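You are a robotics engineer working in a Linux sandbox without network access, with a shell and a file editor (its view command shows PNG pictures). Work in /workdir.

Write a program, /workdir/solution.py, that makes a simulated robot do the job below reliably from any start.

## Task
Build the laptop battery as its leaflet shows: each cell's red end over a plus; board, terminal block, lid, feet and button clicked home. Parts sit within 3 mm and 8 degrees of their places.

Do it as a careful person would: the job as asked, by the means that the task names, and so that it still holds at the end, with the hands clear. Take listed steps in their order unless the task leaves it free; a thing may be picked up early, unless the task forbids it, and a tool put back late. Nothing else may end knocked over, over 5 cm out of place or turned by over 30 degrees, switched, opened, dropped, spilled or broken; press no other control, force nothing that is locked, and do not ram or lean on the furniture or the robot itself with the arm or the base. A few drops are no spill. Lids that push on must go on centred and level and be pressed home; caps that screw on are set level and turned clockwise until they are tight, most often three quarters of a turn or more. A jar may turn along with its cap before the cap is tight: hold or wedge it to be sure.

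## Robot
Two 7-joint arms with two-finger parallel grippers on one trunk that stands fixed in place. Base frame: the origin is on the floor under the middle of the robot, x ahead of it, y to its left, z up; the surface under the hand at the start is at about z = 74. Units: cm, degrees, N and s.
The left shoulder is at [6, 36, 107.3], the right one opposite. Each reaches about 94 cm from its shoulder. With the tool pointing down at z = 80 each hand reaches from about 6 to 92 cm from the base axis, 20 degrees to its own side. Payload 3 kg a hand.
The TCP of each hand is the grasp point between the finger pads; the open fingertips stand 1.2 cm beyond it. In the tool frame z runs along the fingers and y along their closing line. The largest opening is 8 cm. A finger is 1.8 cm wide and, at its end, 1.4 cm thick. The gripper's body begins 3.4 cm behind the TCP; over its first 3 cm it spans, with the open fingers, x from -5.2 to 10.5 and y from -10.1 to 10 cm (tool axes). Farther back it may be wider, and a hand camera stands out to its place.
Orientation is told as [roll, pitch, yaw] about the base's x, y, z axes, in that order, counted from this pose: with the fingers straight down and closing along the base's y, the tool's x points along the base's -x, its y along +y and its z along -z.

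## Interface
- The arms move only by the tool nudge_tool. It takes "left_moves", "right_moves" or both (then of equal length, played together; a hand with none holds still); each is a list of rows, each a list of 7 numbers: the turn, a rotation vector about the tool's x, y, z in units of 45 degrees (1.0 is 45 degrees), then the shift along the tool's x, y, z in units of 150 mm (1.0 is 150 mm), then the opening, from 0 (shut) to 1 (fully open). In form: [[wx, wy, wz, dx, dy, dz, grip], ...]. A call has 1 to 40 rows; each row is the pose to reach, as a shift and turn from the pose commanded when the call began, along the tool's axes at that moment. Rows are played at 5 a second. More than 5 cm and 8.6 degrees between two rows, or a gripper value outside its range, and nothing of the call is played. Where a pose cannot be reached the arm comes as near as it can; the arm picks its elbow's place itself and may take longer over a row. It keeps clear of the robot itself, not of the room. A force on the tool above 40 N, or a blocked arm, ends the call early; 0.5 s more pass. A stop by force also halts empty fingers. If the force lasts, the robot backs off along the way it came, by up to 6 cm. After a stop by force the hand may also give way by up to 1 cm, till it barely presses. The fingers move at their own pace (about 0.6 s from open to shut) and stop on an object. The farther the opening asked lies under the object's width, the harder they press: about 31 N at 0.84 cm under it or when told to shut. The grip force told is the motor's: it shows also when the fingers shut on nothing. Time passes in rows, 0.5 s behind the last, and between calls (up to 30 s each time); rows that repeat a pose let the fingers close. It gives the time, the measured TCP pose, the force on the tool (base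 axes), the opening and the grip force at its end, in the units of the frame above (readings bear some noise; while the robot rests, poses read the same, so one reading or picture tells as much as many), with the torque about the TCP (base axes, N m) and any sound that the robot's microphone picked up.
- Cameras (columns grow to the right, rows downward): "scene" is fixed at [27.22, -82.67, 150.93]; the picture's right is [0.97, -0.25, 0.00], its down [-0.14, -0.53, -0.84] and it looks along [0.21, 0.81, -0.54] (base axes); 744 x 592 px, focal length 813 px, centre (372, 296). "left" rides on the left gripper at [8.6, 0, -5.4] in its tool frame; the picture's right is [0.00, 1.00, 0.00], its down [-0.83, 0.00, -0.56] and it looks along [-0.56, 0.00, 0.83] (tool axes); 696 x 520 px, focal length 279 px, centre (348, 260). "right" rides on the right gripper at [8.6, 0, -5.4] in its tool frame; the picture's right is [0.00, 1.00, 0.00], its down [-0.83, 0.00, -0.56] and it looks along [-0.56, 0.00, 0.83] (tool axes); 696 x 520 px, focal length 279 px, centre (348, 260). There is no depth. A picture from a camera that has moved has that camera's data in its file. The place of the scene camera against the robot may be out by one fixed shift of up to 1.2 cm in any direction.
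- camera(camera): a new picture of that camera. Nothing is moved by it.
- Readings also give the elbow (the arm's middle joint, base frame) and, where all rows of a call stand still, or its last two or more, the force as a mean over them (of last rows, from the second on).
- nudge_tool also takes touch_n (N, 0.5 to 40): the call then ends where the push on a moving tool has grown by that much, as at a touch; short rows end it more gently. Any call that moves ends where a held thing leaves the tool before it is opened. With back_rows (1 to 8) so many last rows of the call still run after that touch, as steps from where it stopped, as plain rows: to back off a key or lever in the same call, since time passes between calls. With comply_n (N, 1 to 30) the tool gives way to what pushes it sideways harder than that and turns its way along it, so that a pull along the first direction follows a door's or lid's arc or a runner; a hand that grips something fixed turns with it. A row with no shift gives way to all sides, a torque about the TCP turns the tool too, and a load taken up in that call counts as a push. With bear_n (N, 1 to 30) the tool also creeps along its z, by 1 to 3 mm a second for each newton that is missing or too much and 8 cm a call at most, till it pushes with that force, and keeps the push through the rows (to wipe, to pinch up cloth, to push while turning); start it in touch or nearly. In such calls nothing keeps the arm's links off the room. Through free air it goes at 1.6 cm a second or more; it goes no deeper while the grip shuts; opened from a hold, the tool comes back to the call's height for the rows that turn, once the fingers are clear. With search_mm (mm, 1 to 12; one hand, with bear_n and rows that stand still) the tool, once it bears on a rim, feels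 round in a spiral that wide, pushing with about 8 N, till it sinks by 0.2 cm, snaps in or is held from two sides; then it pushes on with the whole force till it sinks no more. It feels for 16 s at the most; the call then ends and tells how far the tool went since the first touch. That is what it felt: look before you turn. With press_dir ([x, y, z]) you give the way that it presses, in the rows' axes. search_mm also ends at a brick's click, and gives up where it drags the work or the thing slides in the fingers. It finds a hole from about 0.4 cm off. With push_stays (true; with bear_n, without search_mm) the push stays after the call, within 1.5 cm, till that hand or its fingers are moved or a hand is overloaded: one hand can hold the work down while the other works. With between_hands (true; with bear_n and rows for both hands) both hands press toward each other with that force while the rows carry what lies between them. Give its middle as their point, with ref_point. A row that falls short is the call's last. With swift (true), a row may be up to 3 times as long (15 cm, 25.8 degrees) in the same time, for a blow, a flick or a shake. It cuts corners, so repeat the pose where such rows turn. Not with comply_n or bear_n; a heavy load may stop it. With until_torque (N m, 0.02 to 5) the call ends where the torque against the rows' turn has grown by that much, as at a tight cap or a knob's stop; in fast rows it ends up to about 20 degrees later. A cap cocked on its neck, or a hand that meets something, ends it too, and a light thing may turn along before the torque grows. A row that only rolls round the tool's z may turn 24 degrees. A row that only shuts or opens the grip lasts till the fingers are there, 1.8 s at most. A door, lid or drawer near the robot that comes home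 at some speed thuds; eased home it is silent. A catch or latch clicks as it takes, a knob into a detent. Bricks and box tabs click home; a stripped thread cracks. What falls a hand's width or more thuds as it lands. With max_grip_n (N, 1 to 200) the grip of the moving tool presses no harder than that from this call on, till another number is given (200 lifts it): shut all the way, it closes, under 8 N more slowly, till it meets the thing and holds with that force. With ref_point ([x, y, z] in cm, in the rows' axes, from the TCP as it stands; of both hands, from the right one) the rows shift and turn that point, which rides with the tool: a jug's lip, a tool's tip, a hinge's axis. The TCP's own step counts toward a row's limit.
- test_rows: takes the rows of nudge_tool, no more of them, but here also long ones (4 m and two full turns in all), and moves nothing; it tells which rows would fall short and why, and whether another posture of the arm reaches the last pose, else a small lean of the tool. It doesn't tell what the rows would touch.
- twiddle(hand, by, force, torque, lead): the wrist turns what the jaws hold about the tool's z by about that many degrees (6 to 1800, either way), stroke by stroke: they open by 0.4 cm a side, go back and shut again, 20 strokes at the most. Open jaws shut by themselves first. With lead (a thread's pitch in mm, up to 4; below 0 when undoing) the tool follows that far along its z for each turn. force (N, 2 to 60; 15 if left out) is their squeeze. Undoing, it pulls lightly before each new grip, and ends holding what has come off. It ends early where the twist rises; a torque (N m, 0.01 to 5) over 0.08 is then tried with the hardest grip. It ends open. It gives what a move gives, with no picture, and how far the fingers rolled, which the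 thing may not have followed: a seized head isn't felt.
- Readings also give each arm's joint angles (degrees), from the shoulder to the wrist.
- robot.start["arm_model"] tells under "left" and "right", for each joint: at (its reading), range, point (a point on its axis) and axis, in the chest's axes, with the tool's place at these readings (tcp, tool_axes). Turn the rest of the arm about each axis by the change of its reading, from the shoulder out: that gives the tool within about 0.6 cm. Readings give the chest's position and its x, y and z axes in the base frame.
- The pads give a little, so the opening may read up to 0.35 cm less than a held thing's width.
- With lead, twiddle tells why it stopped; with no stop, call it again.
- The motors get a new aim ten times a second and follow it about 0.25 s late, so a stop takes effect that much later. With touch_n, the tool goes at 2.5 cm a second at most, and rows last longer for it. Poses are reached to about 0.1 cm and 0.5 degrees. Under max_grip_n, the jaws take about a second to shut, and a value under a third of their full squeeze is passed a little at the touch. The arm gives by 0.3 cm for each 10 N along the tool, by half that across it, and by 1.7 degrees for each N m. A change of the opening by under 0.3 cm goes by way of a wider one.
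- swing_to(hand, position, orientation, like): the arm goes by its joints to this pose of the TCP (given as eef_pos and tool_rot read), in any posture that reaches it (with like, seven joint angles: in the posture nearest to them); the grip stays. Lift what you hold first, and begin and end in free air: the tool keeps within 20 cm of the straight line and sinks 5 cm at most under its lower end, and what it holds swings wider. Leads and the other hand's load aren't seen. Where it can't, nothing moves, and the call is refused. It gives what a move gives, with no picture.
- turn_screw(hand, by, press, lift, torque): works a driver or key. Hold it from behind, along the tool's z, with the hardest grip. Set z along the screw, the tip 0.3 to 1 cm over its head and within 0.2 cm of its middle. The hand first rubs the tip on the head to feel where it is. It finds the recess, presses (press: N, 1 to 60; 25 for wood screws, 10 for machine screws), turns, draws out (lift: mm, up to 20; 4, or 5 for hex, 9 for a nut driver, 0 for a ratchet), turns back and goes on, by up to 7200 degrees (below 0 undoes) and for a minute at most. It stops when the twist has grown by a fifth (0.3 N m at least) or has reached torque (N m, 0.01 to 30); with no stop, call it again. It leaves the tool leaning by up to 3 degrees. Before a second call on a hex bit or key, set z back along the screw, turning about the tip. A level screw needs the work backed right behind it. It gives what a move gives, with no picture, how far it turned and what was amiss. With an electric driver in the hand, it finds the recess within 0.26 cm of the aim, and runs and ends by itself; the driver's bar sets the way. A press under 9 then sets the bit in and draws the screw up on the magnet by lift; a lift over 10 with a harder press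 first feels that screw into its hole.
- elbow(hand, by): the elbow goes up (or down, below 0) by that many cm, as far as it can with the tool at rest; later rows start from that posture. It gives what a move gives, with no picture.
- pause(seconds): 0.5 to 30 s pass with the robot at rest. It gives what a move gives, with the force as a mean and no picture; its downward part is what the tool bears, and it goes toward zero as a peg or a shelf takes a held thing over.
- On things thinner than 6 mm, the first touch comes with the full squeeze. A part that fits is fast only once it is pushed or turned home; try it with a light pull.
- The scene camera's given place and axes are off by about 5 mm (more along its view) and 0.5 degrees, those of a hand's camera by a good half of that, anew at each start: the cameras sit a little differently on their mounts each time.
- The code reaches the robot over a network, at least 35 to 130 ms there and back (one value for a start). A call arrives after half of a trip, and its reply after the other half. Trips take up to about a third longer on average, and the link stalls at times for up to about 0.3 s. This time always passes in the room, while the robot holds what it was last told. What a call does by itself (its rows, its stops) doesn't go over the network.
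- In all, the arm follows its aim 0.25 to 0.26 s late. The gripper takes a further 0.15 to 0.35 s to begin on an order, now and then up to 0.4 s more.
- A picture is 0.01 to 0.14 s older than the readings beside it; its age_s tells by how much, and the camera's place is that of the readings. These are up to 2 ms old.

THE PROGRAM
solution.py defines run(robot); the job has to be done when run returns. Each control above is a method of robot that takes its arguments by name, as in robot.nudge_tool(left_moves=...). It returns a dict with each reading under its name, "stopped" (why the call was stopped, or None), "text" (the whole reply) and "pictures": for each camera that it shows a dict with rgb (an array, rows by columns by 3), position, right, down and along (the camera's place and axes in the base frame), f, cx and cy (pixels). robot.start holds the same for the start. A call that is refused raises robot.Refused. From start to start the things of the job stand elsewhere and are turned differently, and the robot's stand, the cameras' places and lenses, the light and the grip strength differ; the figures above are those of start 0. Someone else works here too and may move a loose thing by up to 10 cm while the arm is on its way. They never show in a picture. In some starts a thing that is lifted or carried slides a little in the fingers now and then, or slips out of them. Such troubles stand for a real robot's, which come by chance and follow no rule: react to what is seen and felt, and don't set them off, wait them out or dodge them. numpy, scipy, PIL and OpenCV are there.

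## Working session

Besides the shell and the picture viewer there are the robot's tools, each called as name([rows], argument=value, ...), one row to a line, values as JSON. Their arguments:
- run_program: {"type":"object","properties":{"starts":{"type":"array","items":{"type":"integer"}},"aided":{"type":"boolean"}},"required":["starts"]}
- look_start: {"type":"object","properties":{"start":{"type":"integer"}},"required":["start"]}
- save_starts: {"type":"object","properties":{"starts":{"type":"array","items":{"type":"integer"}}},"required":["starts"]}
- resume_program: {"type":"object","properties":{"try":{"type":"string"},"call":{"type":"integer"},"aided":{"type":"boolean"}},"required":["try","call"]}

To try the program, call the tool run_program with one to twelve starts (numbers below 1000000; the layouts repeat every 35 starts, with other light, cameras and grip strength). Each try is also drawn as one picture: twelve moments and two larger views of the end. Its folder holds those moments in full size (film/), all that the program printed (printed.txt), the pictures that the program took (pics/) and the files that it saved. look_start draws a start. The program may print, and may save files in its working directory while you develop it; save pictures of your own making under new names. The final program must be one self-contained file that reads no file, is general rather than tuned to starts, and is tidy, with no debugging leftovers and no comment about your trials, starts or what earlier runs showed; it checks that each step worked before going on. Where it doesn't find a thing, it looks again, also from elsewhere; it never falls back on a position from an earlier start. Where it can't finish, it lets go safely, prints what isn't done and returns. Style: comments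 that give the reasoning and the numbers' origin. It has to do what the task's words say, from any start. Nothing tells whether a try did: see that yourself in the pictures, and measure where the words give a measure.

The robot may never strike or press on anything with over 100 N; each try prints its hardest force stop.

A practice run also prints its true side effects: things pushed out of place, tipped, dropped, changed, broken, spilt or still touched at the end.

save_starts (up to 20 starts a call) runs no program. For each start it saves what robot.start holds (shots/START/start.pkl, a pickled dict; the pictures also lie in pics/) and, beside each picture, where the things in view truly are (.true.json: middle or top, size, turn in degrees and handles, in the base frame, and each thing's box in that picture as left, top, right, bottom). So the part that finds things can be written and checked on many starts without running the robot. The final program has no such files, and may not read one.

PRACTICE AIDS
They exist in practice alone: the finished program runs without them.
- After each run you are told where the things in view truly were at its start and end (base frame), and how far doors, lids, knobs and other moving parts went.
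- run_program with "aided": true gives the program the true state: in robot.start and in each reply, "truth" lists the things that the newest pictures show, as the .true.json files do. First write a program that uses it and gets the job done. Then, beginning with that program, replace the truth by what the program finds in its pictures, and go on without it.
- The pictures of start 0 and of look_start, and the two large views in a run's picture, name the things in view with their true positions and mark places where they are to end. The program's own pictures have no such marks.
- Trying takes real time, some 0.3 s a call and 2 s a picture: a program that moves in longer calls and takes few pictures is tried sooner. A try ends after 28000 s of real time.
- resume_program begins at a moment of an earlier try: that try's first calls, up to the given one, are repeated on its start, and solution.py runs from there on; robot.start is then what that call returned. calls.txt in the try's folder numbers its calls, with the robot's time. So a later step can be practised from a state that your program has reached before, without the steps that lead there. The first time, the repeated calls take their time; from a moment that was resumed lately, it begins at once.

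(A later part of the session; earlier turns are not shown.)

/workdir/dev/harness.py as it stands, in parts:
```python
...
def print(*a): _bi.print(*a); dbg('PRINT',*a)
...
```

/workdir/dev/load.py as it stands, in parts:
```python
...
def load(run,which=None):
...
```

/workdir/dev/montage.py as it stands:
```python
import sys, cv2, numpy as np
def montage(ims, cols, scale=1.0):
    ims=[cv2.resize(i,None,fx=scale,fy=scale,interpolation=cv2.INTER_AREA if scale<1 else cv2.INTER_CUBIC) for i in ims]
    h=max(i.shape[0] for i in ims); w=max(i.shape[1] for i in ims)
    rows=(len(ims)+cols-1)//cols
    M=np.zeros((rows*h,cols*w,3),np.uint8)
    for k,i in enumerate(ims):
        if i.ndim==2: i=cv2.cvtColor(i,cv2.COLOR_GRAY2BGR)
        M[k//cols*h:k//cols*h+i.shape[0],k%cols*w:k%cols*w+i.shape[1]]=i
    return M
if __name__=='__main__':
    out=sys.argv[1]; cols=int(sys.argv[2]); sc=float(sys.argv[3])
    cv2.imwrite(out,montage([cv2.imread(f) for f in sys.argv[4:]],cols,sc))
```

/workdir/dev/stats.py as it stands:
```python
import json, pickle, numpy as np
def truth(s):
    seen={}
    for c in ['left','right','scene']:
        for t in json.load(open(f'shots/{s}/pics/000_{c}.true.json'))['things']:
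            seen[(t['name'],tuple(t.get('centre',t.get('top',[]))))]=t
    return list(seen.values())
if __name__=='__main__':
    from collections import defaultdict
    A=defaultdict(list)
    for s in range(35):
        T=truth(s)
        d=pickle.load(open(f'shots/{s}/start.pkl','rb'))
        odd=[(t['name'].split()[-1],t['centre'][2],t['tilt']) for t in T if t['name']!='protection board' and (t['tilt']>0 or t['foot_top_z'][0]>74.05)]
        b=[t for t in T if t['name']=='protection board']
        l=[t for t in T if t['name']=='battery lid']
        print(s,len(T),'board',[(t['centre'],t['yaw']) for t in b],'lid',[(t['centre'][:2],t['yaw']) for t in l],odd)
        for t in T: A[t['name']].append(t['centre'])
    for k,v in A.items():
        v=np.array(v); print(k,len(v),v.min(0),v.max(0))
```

View /workdir/out/a.png

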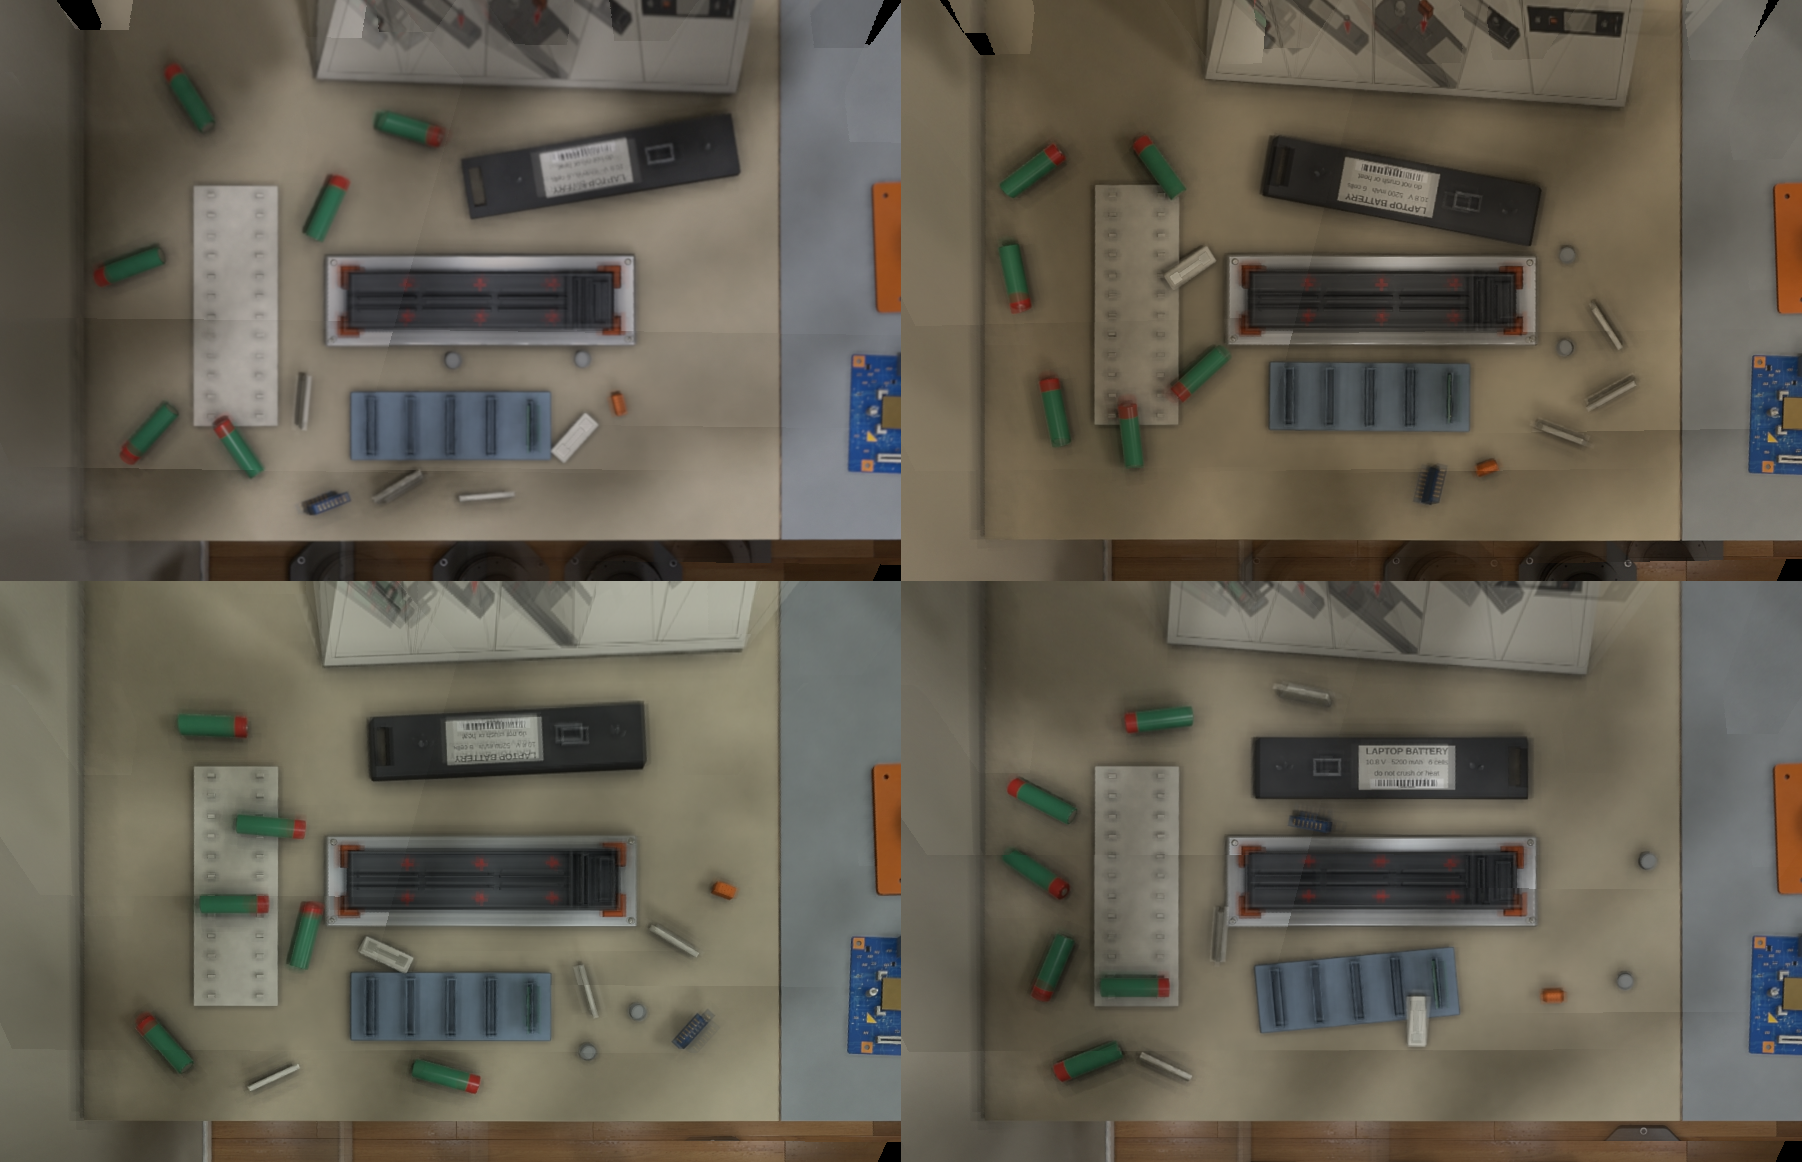

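```bash
cd /workdir && ls && wc -l dev/src/*.py dev/*.py
```

```text
dev
out
pics
runs
shots
solution.py
start0
  102 dev/src/10_geometry.py
  153 dev/src/30_arm.py
   89 dev/src/40_views.py
   79 dev/src/50_tray.py
   59 dev/base.py
   23 dev/collect.py
   31 dev/geo.py
   33 dev/harness.py
   18 dev/load.py
   13 dev/montage.py
    5 dev/show.py
   20 dev/stats.py
  625 total
```

```bash
cd /workdir && cat dev/src/10_geometry.py dev/src/30_arm.py
```

```text
import itertools
from dataclasses import dataclass, field
from functools import cached_property

import cv2
import numpy as np
from numpy.linalg import inv, norm
from scipy.optimize import least_squares
from scipy.spatial.transform import Rotation


class Setback(Exception):
    """A step did not work; the caller looks again and tries anew."""


# ---------------------------------------------------------------------------
# Geometry. Poses are 4 x 4 matrices; lengths are in cm, angles in degrees.
# ---------------------------------------------------------------------------

UP = np.array([0.0, 0.0, 1.0])


def shift(x=0.0, y=0.0, z=0.0):
    pose = np.eye(4)
    pose[:3, 3] = x, y, z
    return pose


def turn(x=0.0, y=0.0, z=0.0):
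    """The pose that turns by this rotation vector."""
    pose = np.eye(4)
    pose[:3, :3] = cv2.Rodrigues(np.radians([x, y, z]))[0]
    return pose


def nudged(pose, change):
    """The pose shifted by change[:3] and turned by change[3:], in its own axes."""
    return pose @ shift(*change[:3]) @ turn(*change[3:])


def difference(pose, other):
    """The change for which nudged(pose, change) gives other."""
    step = inv(pose) @ other
    return np.r_[step[:3, 3], Rotation.from_matrix(step[:3, :3]).as_rotvec(degrees=True)]


def place_of(pose):
    return pose[:3, 3]


def yaw_of(pose):
    return np.degrees(np.arctan2(pose[1, 0], pose[0, 0]))


def carry(pose, points):
    """Points given in the pose's frame, told in the outer frame."""
    return np.asarray(points, float) @ pose[:3, :3].T + pose[:3, 3]


def unit(vectors):
    return vectors / np.maximum(norm(vectors, axis=-1, keepdims=True), 1e-9)


def angle_between(a, b):
    return np.degrees(np.arctan2(norm(np.cross(a, b)), np.dot(a, b)))


def swing(a, b):
    """The shortest rotation vector that takes direction a to direction b."""
    return unit(np.cross(a, b)) * angle_between(a, b)


def wrap(degrees):
    return (degrees + 180.0) % 360.0 - 180.0


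def box(pose, x, y, z):
    """The box with these (low, high) spans in the pose's frame, as (middle pose, half sizes)."""
    spans = np.array([x, y, z], float)
    return pose @ shift(*spans.mean(1)), abs(spans[:, 1] - spans[:, 0]) / 2


def corners(solid):
    middle, half = solid
    return carry(middle, np.array(list(itertools.product((-1, 1), repeat=3))) * half)


def gaps(these, those):
    """Gap between each of these boxes and each of those (below 0: overlap), by separating axes."""
    a, half_a = (np.array(column) for column in zip(*these))
    b, half_b = (np.array(column) for column in zip(*those))
    relative = inv(a)[:, None] @ b[None]
    axes_b = relative[..., :3, :3].swapaxes(-1, -2)
    axes_a = np.broadcast_to(np.eye(3), axes_b.shape)
    mixed = np.cross(axes_a[..., :, None, :], axes_b[..., None, :, :]).reshape(len(a), len(b), 9, 3)
    axes = unit(np.concatenate([axes_a, axes_b, mixed + 1e-7], axis=2))
    apart = abs(axes @ relative[..., :3, 3:])
    reach_a = abs(axes) @ half_a[:, None, :, None]
    reach_b = abs(axes @ relative[..., :3, :3]) @ half_b[None, :, :, None]
    return (apart - reach_a - reach_b).max(axis=(2, 3))


# ---------------------------------------------------------------------------
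# The arm. The kit lies before the left shoulder, so the left hand does the
# whole job and only one camera has to be calibrated.
# ---------------------------------------------------------------------------

FINGERS_DOWN = np.diag([-1.0, 1.0, -1.0, 1.0])  # the tool's axes at roll = pitch = yaw = 0
FULL_OPENING = 8.0
TIP = 1.24             # the fingertips touch the table with the TCP this high above it
FINGER_HALF = 0.9      # half a finger's width
WRIST_BACK = 20.7      # the wrist centre lies this far behind the TCP (from arm_model) ...
WRIST_ASIDE = 8.8      # ... and this far from the tool's axis
UPPER_ARM, FOREARM = 32.7, 39.3
ROW_TURN = 7.5         # a row may turn by 8.6 degrees
ROWS_PER_CALL = 22     # keeps a call's whole turn under 180 degrees


def tool_pose(position, yaw=0.0, pitch=0.0):
    """Fingers down, turned by yaw, then tipped about the closing line (above 0: camera up)."""
    return shift(*position) @ turn(z=yaw) @ turn(y=pitch) @ FINGERS_DOWN


def finger_boxes(tool, opening):
    """Both fingertips, then the wider finger roots."""
    half = opening / 2
    tips = [box(tool, (-FINGER_HALF, FINGER_HALF), (s * half, s * (half + 1.45)), (-1.3, TIP))
            for s in (-1, 1)]
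    roots = [box(tool, (-1.05, 1.05), (s * (half + 0.6), s * (half + 2.7)), (-3.4, -1.1))
             for s in (-1, 1)]
    return tips + roots


def body_boxes(tool):
    """Gripper body, its side box, the camera and the last link, as the other hand saw them."""
    return [box(tool, (-2.3, 2.3), (-10.4, 10.4), (-13.0, -3.4)),
            box(tool, (-5.3, 0.0), (-1.8, 1.8), (-8.6, -4.6)),
            box(tool, (0.0, 11.2), (-1.5, 1.5), (-10.0, -5.1)),
            box(tool, (-4.6, 4.6), (-4.6, 4.6), (-30.0, -11.0))]


class Arm:
    """One arm, moved to poses given in the base frame."""

    def __init__(self, robot, side):
        self.robot, self.side = robot, side
        self.reply = robot.start
        self.aim = self.pose
        self.opening = min(self.width, FULL_OPENING)
        self.sounds = []
        model = robot.start["arm_model"][side]
        self.shoulder = np.add(robot.start["chest position"], model["point"][0])

    def reading(self, name):
        return np.array(self.reply[f"{self.side}_{name}"], float)

    @property
    def pose(self):
        roll, pitch, yaw = self.reading("tool_rot")
        return (shift(*self.reading("eef_pos")) @ turn(z=yaw) @ turn(y=pitch) @ turn(x=roll)
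                @ FINGERS_DOWN)

    @property
    def width(self):
        return float(self.reading("width"))

    def bearing(self, position):
        x, y = (position - self.shoulder)[:2]
        return np.degrees(np.arctan2(y, x))

    def coordinates(self, tool):
        """Place, lean and yaw, the yaw counted so that no turn crosses the last joint's stop."""
        lean = swing(-UP, tool[:3, 2])
        yaw = yaw_of(turn(*-lean) @ tool @ FINGERS_DOWN)
        middle = self.bearing(place_of(tool)) - 45  # that joint runs from -209 to 119
        return np.r_[place_of(tool), lean, middle + wrap(yaw - middle)]

    def wrist(self, tool):
        """Frame at the wrist centre: z along the tool, x towards the shoulder."""
        along = tool[:3, 2]
        behind = place_of(tool) - WRIST_BACK * along
        level = unit((self.shoulder - behind) * [1, 1, 0])
        inward = unit(level - along * (level @ along))
        frame = shift(*(behind + WRIST_ASIDE * inward))
        frame[:3, :3] = np.c_[inward, np.cross(along, inward), along]
        return frame

    def reaches(self, tool):
        """A quick check that elbow, wrist and last joint stay some degrees inside their ranges."""
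        wrist = self.wrist(tool)
        home = self.shoulder - place_of(wrist)
        span = norm(home)
        if not 24.0 < span < UPPER_ARM + FOREARM - 1.3:
            return False
        rise = np.arcsin(home[2] / span) + np.arccos(
            (span ** 2 + FOREARM ** 2 - UPPER_ARM ** 2) / (2 * span * FOREARM))
        to_elbow = unit(home * [1, 1, 0]) * np.cos(rise) + UP * np.sin(rise)
        bend = np.degrees(np.arctan2(to_elbow @ wrist[:3, 0], -to_elbow @ wrist[:3, 2]))
        twist = self.coordinates(tool)[6] - self.bearing(place_of(tool))
        return bend > 0 and -190 < twist < 105

    def line(self, start, goal, step):
        """Evenly spaced poses from start (left out) to goal."""
        a, b = self.coordinates(start), self.coordinates(goal)
        count = int(max(norm(b[:3] - a[:3]) / step, norm(b[3:] - a[3:]) / ROW_TURN)) + 1
        return [shift(*c[:3]) @ turn(*c[3:6]) @ turn(z=c[6]) @ FINGERS_DOWN
                for c in np.linspace(a, b, count + 1)[1:]]

    def rows(self, poses):
        changes = [difference(self.aim, pose) for pose in poses]
        rows = [np.r_[c[3:] / 45, c[:3] / 15, self.opening / FULL_OPENING] for c in changes]
        return {f"{self.side}_moves": np.array(rows).tolist()}

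    def play(self, poses, trust=0.4, **options):
        """Play one call and return why it stopped early, if it did.

        Rows count from the commanded pose, which is not reported. Our estimate of it is
        drawn towards each reading by `trust`, which also works off what friction leaves.
        """
        self.reply = self.robot.nudge_tool(**self.rows(poses), **options)
        if self.reply.get("heard"):
            self.sounds.append(str(self.reply["heard"]))
        miss = difference(poses[-1], self.pose)
        on_course = norm(miss[:3]) < 0.2 and norm(miss[3:]) < 0.8 and not self.reply["stopped"]
        self.aim = nudged(poses[-1], miss * (trust if on_course else 1.0))
        return self.reply["stopped"]

    def move(self, goal, step=4.0, rest=0, **options):
        """Go straight to goal and rest there for some rows; return why it stopped, if it did."""
        poses = self.line(self.aim, goal, step)
        while len(poses) > ROWS_PER_CALL:
            stopped = self.play(poses[:ROWS_PER_CALL - 4], **options)
            if stopped or norm(difference(poses[ROWS_PER_CALL - 5], self.pose)[:3]) > 2.0:
                return stopped or "fell short"
            poses = self.line(self.aim, goal, step)
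        return self.play(poses + [goal] * rest, **options)

    def settle(self, goal, within=0.04):
        """Repeat a pose until the reading agrees with it; one move leaves about 0.1 cm."""
        for _ in range(5):
            miss = difference(goal, self.pose)
            if norm(miss[:2]) < within and abs(miss[2]) < 2 * within and norm(miss[3:]) < 8 * within:
                return
            if self.move(goal, rest=1, trust=0.6):
                raise Setback("the hand met something")

    def set_opening(self, opening, **options):
        self.opening = float(np.clip(opening, 0.0, FULL_OPENING))
        return self.play([self.aim] * 3, trust=0.0, **options)

    def could_follow(self, poses):
        """Ask the robot itself whether it reaches these poses, one after the other."""
        return "fall short" not in self.robot.test_rows(**self.rows(poses))["text"]
```

```bash
cd /workdir && cat dev/src/40_views.py dev/src/50_tray.py
```

```text
# ---------------------------------------------------------------------------
# Pictures
# ---------------------------------------------------------------------------

def sample(image, pixels):
    """Bilinear values of the image at an array of (column, row) places; 0 outside it."""
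    flat = pixels.reshape(-1, 2).astype(np.float32)
    width = 1024  # cv2.remap takes maps of fewer than 32767 rows and columns
    padded = np.pad(flat, ((0, width - len(flat) % width), (0, 0))).reshape(-1, width, 2)
    values = cv2.remap(image, padded, None, cv2.INTER_LINEAR)
    depth = image.shape[2:]
    return values.reshape(-1, *depth)[:len(flat)].reshape(*pixels.shape[:-1], *depth)


def blur(image, sigma):
    return cv2.GaussianBlur(image, (0, 0), sigma)


def slopes(image):
    """Change per pixel along the columns and along the rows."""
    return (cv2.Sobel(image, cv2.CV_32F, 1, 0, scale=1 / 8),
            cv2.Sobel(image, cv2.CV_32F, 0, 1, scale=1 / 8))


def ramp(value, low, high):
    return np.clip((value - low) / (high - low), 0.0, 1.0)


def peaks(score, radius, least, count):
    """(row, column) of the highest local maxima."""
    score = score.astype(np.float32)
    around = cv2.dilate(score, np.ones((2 * radius + 1,) * 2, np.uint8))
    found = np.argwhere((score >= around) & (score > least))
    return [tuple(at) for at in found[np.argsort(-score[tuple(found.T)])][:count]]


def plane_grid(frame, x, y, pitch):
    """Points of the frame's xy plane: x grows along the columns, y along the rows."""
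    xs, ys = np.meshgrid(np.arange(x[0], x[1] + 1e-6, pitch), np.arange(y[0], y[1] + 1e-6, pitch))
    return carry(frame, np.dstack([xs, ys, np.zeros_like(xs)]))


def camera_pose(picture):
    pose = shift(*picture["position"])
    axes = np.c_[picture["right"], picture["down"], picture["along"]]
    pose[:3, :3] = Rotation.from_matrix(axes).as_matrix()
    return pose


class View:
    """A picture of the hand camera, with the tool's pose and opening when it was taken."""

    def __init__(self, picture, tool, opening, mount):
        self.rgb = np.ascontiguousarray(picture["rgb"], np.uint8)
        self.focal = picture["f"]
        self.centre = np.array([picture["cx"], picture["cy"]]) - 0.5
        self.tool, self.opening, self.mount = tool, opening, mount

    @property
    def eye(self):
        return place_of(self.tool @ self.mount)

    def project(self, points):
        local = carry(inv(self.tool @ self.mount), points)
        return local[..., :2] / np.maximum(local[..., 2:], 0.01) * self.focal + self.centre

    @cached_property
    def unhidden(self):
        """1 where the hand's own fingers are not in the way."""
        mask = np.zeros(self.rgb.shape[:2], np.uint8)
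        mask[3:-40, 3:-3] = 1  # the gripper's body can fill the last rows
        for solid in finger_boxes(self.tool, self.opening):
            outline = cv2.convexHull(self.project(corners(solid)).round().astype(np.int32))
            cv2.fillConvexPoly(mask, outline, 0)
        return cv2.erode(mask, np.ones((7, 7), np.uint8))

    def shows(self, points):
        return sample(self.unhidden, self.project(points)) > 0

    @cached_property
    def tones(self):
        """Log brightness, log(red / green), log(blue / green): a shadow changes only the first."""
        red, green, blue = np.moveaxis(np.log(blur(self.rgb.astype(np.float32), 0.7) + 8), 2, 0)
        return np.dstack([(red + 2 * green + blue) / 4, red - green, blue - green])

    def tones_at(self, points):
        return sample(self.tones, self.project(points))


# ---------------------------------------------------------------------------
# Finding the tray by its six red pluses, which also calibrate the camera
# ---------------------------------------------------------------------------

TABLE_ABOUT = 74.0     # given with the task; the calibration refines it
PLUSES = np.array([(x, y, 1.12) for x in (-7.2, 0.0, 7.2) for y in (-1.7, 1.7)])


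def spot_tray(view):
    """The tray's rough frame, if six red marks in this picture form its pattern."""
    pitch = 0.15
    x, y, _ = view.eye
    grid = plane_grid(shift(x, y, TABLE_ABOUT + PLUSES[0, 2]), (-25, 40), (-40, 40), pitch)
    redness = view.tones_at(grid)[..., 1]
    seen = cv2.erode(view.shows(grid).astype(np.uint8), np.ones((9, 9), np.uint8))
    marks = (blur(redness, 0.25 / pitch) - blur(redness, 0.8 / pitch)) * seen
    best, best_score = None, 0.04
    for at in peaks(marks, 6, best_score, 80):
        # The kit faces the robot, with the tray's terminal end to the right.
        for yaw in np.arange(-150.0, -30.0, 1.0):
            frame = shift(*grid[at]) @ turn(z=yaw) @ shift(*-PLUSES[2])
            score = sample(marks, (carry(frame, PLUSES) - grid[0, 0])[:, :2] / pitch).min()
            if score > best_score:
                best, best_score = frame, score
    return best


def plus_pixel(view, tray, plus):
    """The pixel at the middle of this plus, or None where it is not in plain view."""
    ray = carry(inv(tray), view.eye) - plus
    if abs(ray[1]) > 0.36 * ray[2]:  # from farther aside, the tray's wall hides an arm of it
        return None
    middle, pitch = plus, 0.04
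    for _ in range(3):
        grid = plane_grid(shift(*middle), (-1, 1), (-1, 1), pitch)
        if not view.shows(carry(tray, grid)).all():
            return None
        rgb = sample(view.rgb, view.project(carry(tray, grid))).astype(np.float32)
        redness = (rgb[..., 0] - rgb[..., 1]) / (rgb[..., 0] + rgb[..., 1] + 10)
        ground, top = np.percentile(redness, (40, 95))
        if top - ground < 0.1:
            return None
        weight = ramp((redness - ground) / (top - ground), 0.3, 0.7)
        middle = (grid * weight[..., None]).sum((0, 1)) / weight.sum()
    whole = 0.55 < weight.sum() * pitch ** 2 < 1.0  # a plus covers 0.75 square cm
    return view.project(carry(tray, middle)) if whole else None


def plus_sightings(views, tray):
    found = [(view, plus, plus_pixel(view, tray, plus)) for view in views for plus in PLUSES]
    return [sighting for sighting in found if sighting[2] is not None]


def calibrate(views, tray):
    """The tray's frame and the camera's true mount, from views at different yaws and pitches."""
    given = views[0].mount

    def unpack(values):
        return nudged(tray, np.r_[values[:3], 0, 0, values[3]]), nudged(given, values[4:])

    def misses(values):
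        frame, mount = unpack(values)
        for view in views:
            view.mount = mount
        errors = [view.project(carry(frame, plus)) - pixel for view, plus, pixel in sightings]
        return np.r_[np.ravel(errors), 0.3 * values[4:]]  # the mount is near the given one

    values = np.zeros(10)
    for _ in range(3):
        sightings = plus_sightings(views, unpack(values)[0])
        if len(sightings) < 2 * len(views):
            raise Setback("too few pluses are in view")
        values = least_squares(misses, values, loss="soft_l1", f_scale=0.3, diff_step=None).x
        errors = misses(values)
    if np.median(abs(errors)) > 0.6:
        raise Setback("the views of the pluses disagree")
    return unpack(values)
```

```bash
cd /workdir && cat dev/harness.py dev/collect.py dev/load.py; ls runs
```

```text
# ======================= practice harness (not part of the final program) =======================
import json as _json, time as _time, traceback as _tb, builtins as _bi
_LOG = open('log.txt', 'w'); _META = open('views.jsonl', 'w'); _T0=_time.time()
def dbg(*a): _bi.print(*[np.round(x,2) if isinstance(x,(np.ndarray,float)) else x for x in a], file=_LOG, flush=True)
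def print(*a): _bi.print(*a); dbg('PRINT',*a)
class _Spy:
    def __init__(s, robot):
        s._r = robot; s.start = robot.start; s.Refused = robot.Refused; s.last = robot.start; s.n = 0; s.pics = 0; s.truth = robot.start.get('truth')
    def __getattr__(s, name):
        f = getattr(s._r, name)
        def call(**kw):
            r = f(**kw); s.n += 1
            if name == 'camera':
                s.truth = r.get('truth'); p = r['pictures'][kw['camera']]
                _META.write(_json.dumps(dict(n=s.n, cam=kw['camera'], pos=s.last['left_eef_pos'], rot=s.last['left_tool_rot'], w=s.last['left_width'], truth=s.truth)) + '\n'); _META.flush()
                dbg('  . %d pic %d' % (s.n, s.pics)); s.pics += 1
            elif name == 'test_rows': dbg('  . %d test' % s.n, r['text'][:150])
            else:
                s.last = r
                extra = {k: v for k, v in r.items() if not k.startswith(('left_', 'right_', 'chest', 'stop', 'left joints', 'right joints')) and k not in ('text', 'truth', 'pictures', 'time_s')}
                dbg('  . %d t%.0f' % (s.n, r['time_s']), {k: v for k, v in kw.items() if not k.endswith('moves')} or '', r['left_eef_pos'], r['left_tool_rot'], 'F', r['left_contact_force'], 'w', r['left_width'], 'q', [round(q) for q in r['left_joint angles']], 'e', round(r['left_elbow'][1]), (r['stopped'] or '')[8:100], extra or '')
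            return r
        return call
_run = run
def run(robot):
    global SPY
    SPY = _Spy(robot)
    try: _run(SPY)
    except BaseException:
        dbg(_tb.format_exc()); raise
    finally: dbg('REAL', round(_time.time()-_T0), 'cpu', round(_time.process_time()))
def run(robot):
    right=Arm(robot,'right'); arm=Arm(robot,'left')
    right.move(tool_pose((38,-48,108)))
    mount=inv(arm.pose)@camera_pose(robot.start['pictures']['left'])
    def look(goal):
        arm.move(goal,rest=2)
        return View(robot.camera(camera='left')['pictures']['left'],arm.pose,arm.width,mount)
    def at(eye,yaw,pitch):
        t=tool_pose((0,0,0),yaw,pitch); return shift(*(eye-place_of(t@mount)))@t
    v=look(tool_pose((55,22,100),0,10)); tray=spot_tray(v); dbg(place_of(tray),yaw_of(tray))
    y0=yaw_of(tray)+90; views=[]
    for u,h,yaw,pitch in ((-8,15,-85,0),(-3,17,-85,24),(0,16,0,0),(3,17,75,24),(8,15,75,0)):
        views.append(look(at(carry(tray,(u,0,h)),y0+yaw,pitch)))
    m0=mount; tray,mount=calibrate(views,tray); dbg('CAL',place_of(tray),yaw_of(tray),difference(m0,mount))
    np.savez('cal.npz',tray=tray,mount=mount)
    look(at(carry(tray,(-12,0,27)),y0+75,0))
    for u,v_ in ((-23,7),(-23,-8),(-23,-22),(-4,-22),(14,-22),(26,-17),(24,-4),(20,6),(8,-8),(-6,-8),(0,6)):
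        eye=carry(tray,(u,v_,25))
        for k in range(30):
            g=[at(eye,y0,p) for p in (12,0,20)]; g=[x for x in g if arm.reaches(x)]
            if g: break
            eye=eye+unit((np.array([52,30,0])-eye)*[1,1,0])
        look(g[0])
import glob, json, sys, os, pickle, time
sys.path.insert(0,'/workdir/dev')
from montage import montage
from stats import truth
for _f in sorted(glob.glob('/workdir/dev/src/*.py')): exec(compile(open(_f).read(),_f,'exec'))
def load(run,which=None):
    cal=np.load(run+'/cal.npz'); meta=[json.loads(l) for l in open(run+'/views.jsonl')]
    meta=[m for m in meta if m['cam']=='left']
    files=sorted((f for f in glob.glob(run+'/pics/*_left.png') if not f.endswith('/000_left.png')),key=lambda f:int(os.path.basename(f).split('_')[0]))
    V=[]
    for k,(f,m) in enumerate(zip(files,meta)):
        if which is not None and k not in which: continue
        p=json.load(open(f[:-3]+'json')); p['rgb']=cv2.imread(f)[...,::-1]
        r,pi,y=m['rot']; tool=shift(*m['pos'])@turn(z=y)@turn(y=pi)@turn(x=r)@FINGERS_DOWN
        v=View(p,tool,m['w'],cal['mount']); v.truth=m['truth']; v.k=k; V.append(v)
    return cal['tray'],V
def start_of(run): return int(run.split('start')[-1])
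SURVEYS=sorted(glob.glob('/workdir/runs/009_*')+glob.glob('/workdir/runs/010_*'),key=start_of)
002_start1
004_start0
005_start0
007_start0
008_start0
009_start0
010_start1
010_start10
010_start12
010_start17
010_start2
010_start21
010_start25
010_start3
010_start31
010_start5
010_start8
010_start9
```

View /workdir/start0/pics/000_scene.png

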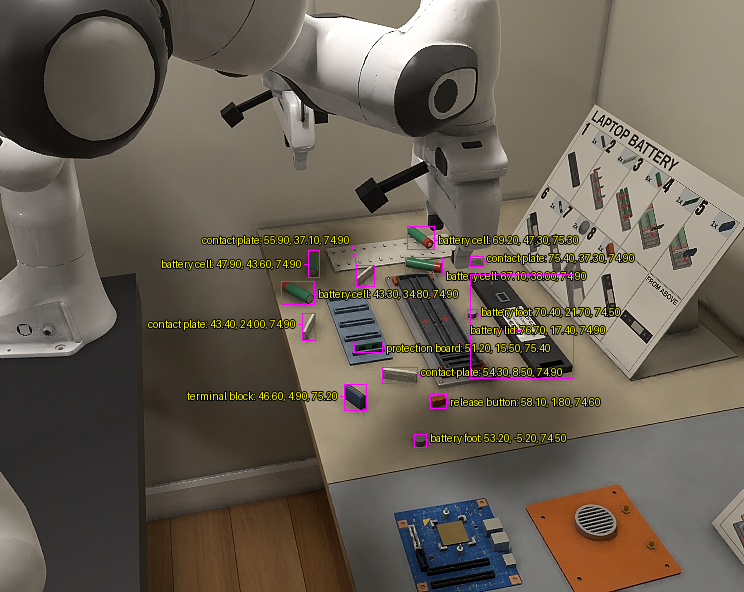

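```bash
cd /workdir && cat dev/stats.py dev/montage.py; python -c "
exec(open('dev/load.py').read())
t=truth(0)
print(json.dumps(t)[:3500])
tray,V=load('runs/010_start12')
im=montage([v.rgb[...,::-1] for v in V[6:18]],4,0.55) if False else None
ims=[cv2.resize(v.rgb[...,::-1],None,fx=0.6,fy=0.6,interpolation=cv2.INTER_AREA) for v in V[6:18]]
cv2.imwrite('out/a.png',np.vstack([np.hstack(ims[i:i+4]) for i in (0,4,8)]))
"
```

```text
import json, pickle, numpy as np
def truth(s):
    seen={}
    for c in ['left','right','scene']:
        for t in json.load(open(f'shots/{s}/pics/000_{c}.true.json'))['things']:
            seen[(t['name'],tuple(t.get('centre',t.get('top',[]))))]=t
    return list(seen.values())
if __name__=='__main__':
    from collections import defaultdict
    A=defaultdict(list)
    for s in range(35):
        T=truth(s)
        d=pickle.load(open(f'shots/{s}/start.pkl','rb'))
        odd=[(t['name'].split()[-1],t['centre'][2],t['tilt']) for t in T if t['name']!='protection board' and (t['tilt']>0 or t['foot_top_z'][0]>74.05)]
        b=[t for t in T if t['name']=='protection board']
        l=[t for t in T if t['name']=='battery lid']
        print(s,len(T),'board',[(t['centre'],t['yaw']) for t in b],'lid',[(t['centre'][:2],t['yaw']) for t in l],odd)
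        for t in T: A[t['name']].append(t['centre'])
    for k,v in A.items():
        v=np.array(v); print(k,len(v),v.min(0),v.max(0))
import sys, cv2, numpy as np
def montage(ims, cols, scale=1.0):
    ims=[cv2.resize(i,None,fx=scale,fy=scale,interpolation=cv2.INTER_AREA if scale<1 else cv2.INTER_CUBIC) for i in ims]
    h=max(i.shape[0] for i in ims); w=max(i.shape[1] for i in ims)
    rows=(len(ims)+cols-1)//cols
    M=np.zeros((rows*h,cols*w,3),np.uint8)
    for k,i in enumerate(ims):
        if i.ndim==2: i=cv2.cvtColor(i,cv2.COLOR_GRAY2BGR)
        M[k//cols*h:k//cols*h+i.shape[0],k%cols*w:k%cols*w+i.shape[1]]=i
    return M
if __name__=='__main__':
    out=sys.argv[1]; cols=int(sys.argv[2]); sc=float(sys.argv[3])
    cv2.imwrite(out,montage([cv2.imread(f) for f in sys.argv[4:]],cols,sc))
[{"name": "battery cell", "centre": [47.9, 43.6, 74.9], "size": [6.5, 1.8, 1.8], "yaw": 77.0, "tilt": 0, "foot_top_z": [74.0, 75.8], "box": [308, 250, 319, 277]}, {"name": "battery cell", "centre": [79.1, 46.6, 74.9], "size": [6.5, 1.8, 1.8], "yaw": -14.0, "tilt": 0, "foot_top_z": [74.0, 75.8]}, {"name": "battery cell", "centre": [67.1, 38.0, 74.9], "size": [6.5, 1.8, 1.8], "yaw": -34.0, "tilt": 0, "foot_top_z": [74.0, 75.8], "box": [405, 257, 442, 273]}, {"name": "battery cell", "centre": [43.3, 34.8, 74.9], "size": [6.5, 1.8, 1.8], "yaw": 123.0, "tilt": 0, "foot_top_z": [74.0, 75.8], "box": [281, 281, 314, 304]}, {"name": "battery cell", "centre": [84.0, 53.7, 74.9], "size": [6.5, 1.8, 1.8], "yaw": -155.0, "tilt": 0, "foot_top_z": [74.0, 75.8]}, {"name": "battery cell", "centre": [69.2, 47.3, 75.3], "size": [6.5, 1.8, 1.8], "yaw": -73.0, "tilt": 14, "foot_top_z": [74.2, 76.4], "box": [407, 226, 434, 249]}, {"name": "contact plate", "centre": [55.9, 37.1, 74.9], "size": [0.5, 5.2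, 1.9], "yaw": -46.0, "tilt": 0, "foot_top_z": [74.0, 75.9], "box": [356, 265, 374, 286]}, {"name": "contact plate", "centre": [75.4, 37.3, 74.9], "size": [0.5, 5.2, 1.9], "yaw": -103.0, "tilt": 0, "foot_top_z": [74.0, 75.9], "box": [470, 256, 483, 266]}, {"name": "contact plate", "centre": [43.4, 24.0, 74.9], "size": [0.5, 5.2, 1.9], "yaw": 152.0, "tilt": 0, "foot_top_z": [74.0, 75.9], "box": [302, 313, 315, 340]}, {"name": "contact plate", "centre": [54.3, 8.5, 74.9], "size": [0.5, 5.2, 1.9], "yaw": -115.0, "tilt": 0, "foot_top_z": [74.0, 75.9], "box": [382, 367, 417, 383]}, {"name": "protection board", "centre": [51.2, 15.5, 75.4], "size": [0.4, 4.4, 1.8], "yaw": -90.0, "tilt": 0, "foot_top_z": [74.5, 76.3], "box": [354, 341, 382, 352]}, {"name": "terminal block", "centre": [46.6, 4.9, 75.2], "size": [1.0, 3.6, 2.4], "yaw": -151.0, "tilt": 0, "foot_top_z": [74.0, 76.4], "box": [344, 384, 366, 410]}, {"name": "battery lid", "centre": [76.7, 17.4, 74.9], "size": [27.2, 5.8, 1.8], "yaw": -89.0, "tilt": 0, "foot_top_z": [74.0, 75.8], "box": [470, 274, 573, 378]}, {"name": "battery foot", "centre": [70.4, 21.7, 74.5], "size": [1.6, 1.6, 1.0], "yaw": -115.0, "tilt": 0, "foot_top_z": [74.0, 75.0], "box": [467, 309, 477, 319]}, {"name": "battery foot", "centre": [53.2, -5.2, 74.5], "size": [1.6, 1.6, 1.0], "yaw": 62.0, "tilt": 0, "foot_top_z": [74.0, 75.0], "box": [414, 434, 426, 447]}, {"name": "release button", "centre": [58.1, 1.8, 74.6], "size": [2.0, 1.0, 1.3], "yaw": -174.0, "tilt": 0, "foot_top_z": [74.0, 75.3], "box": [430, 394, 446, 408]}]
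```

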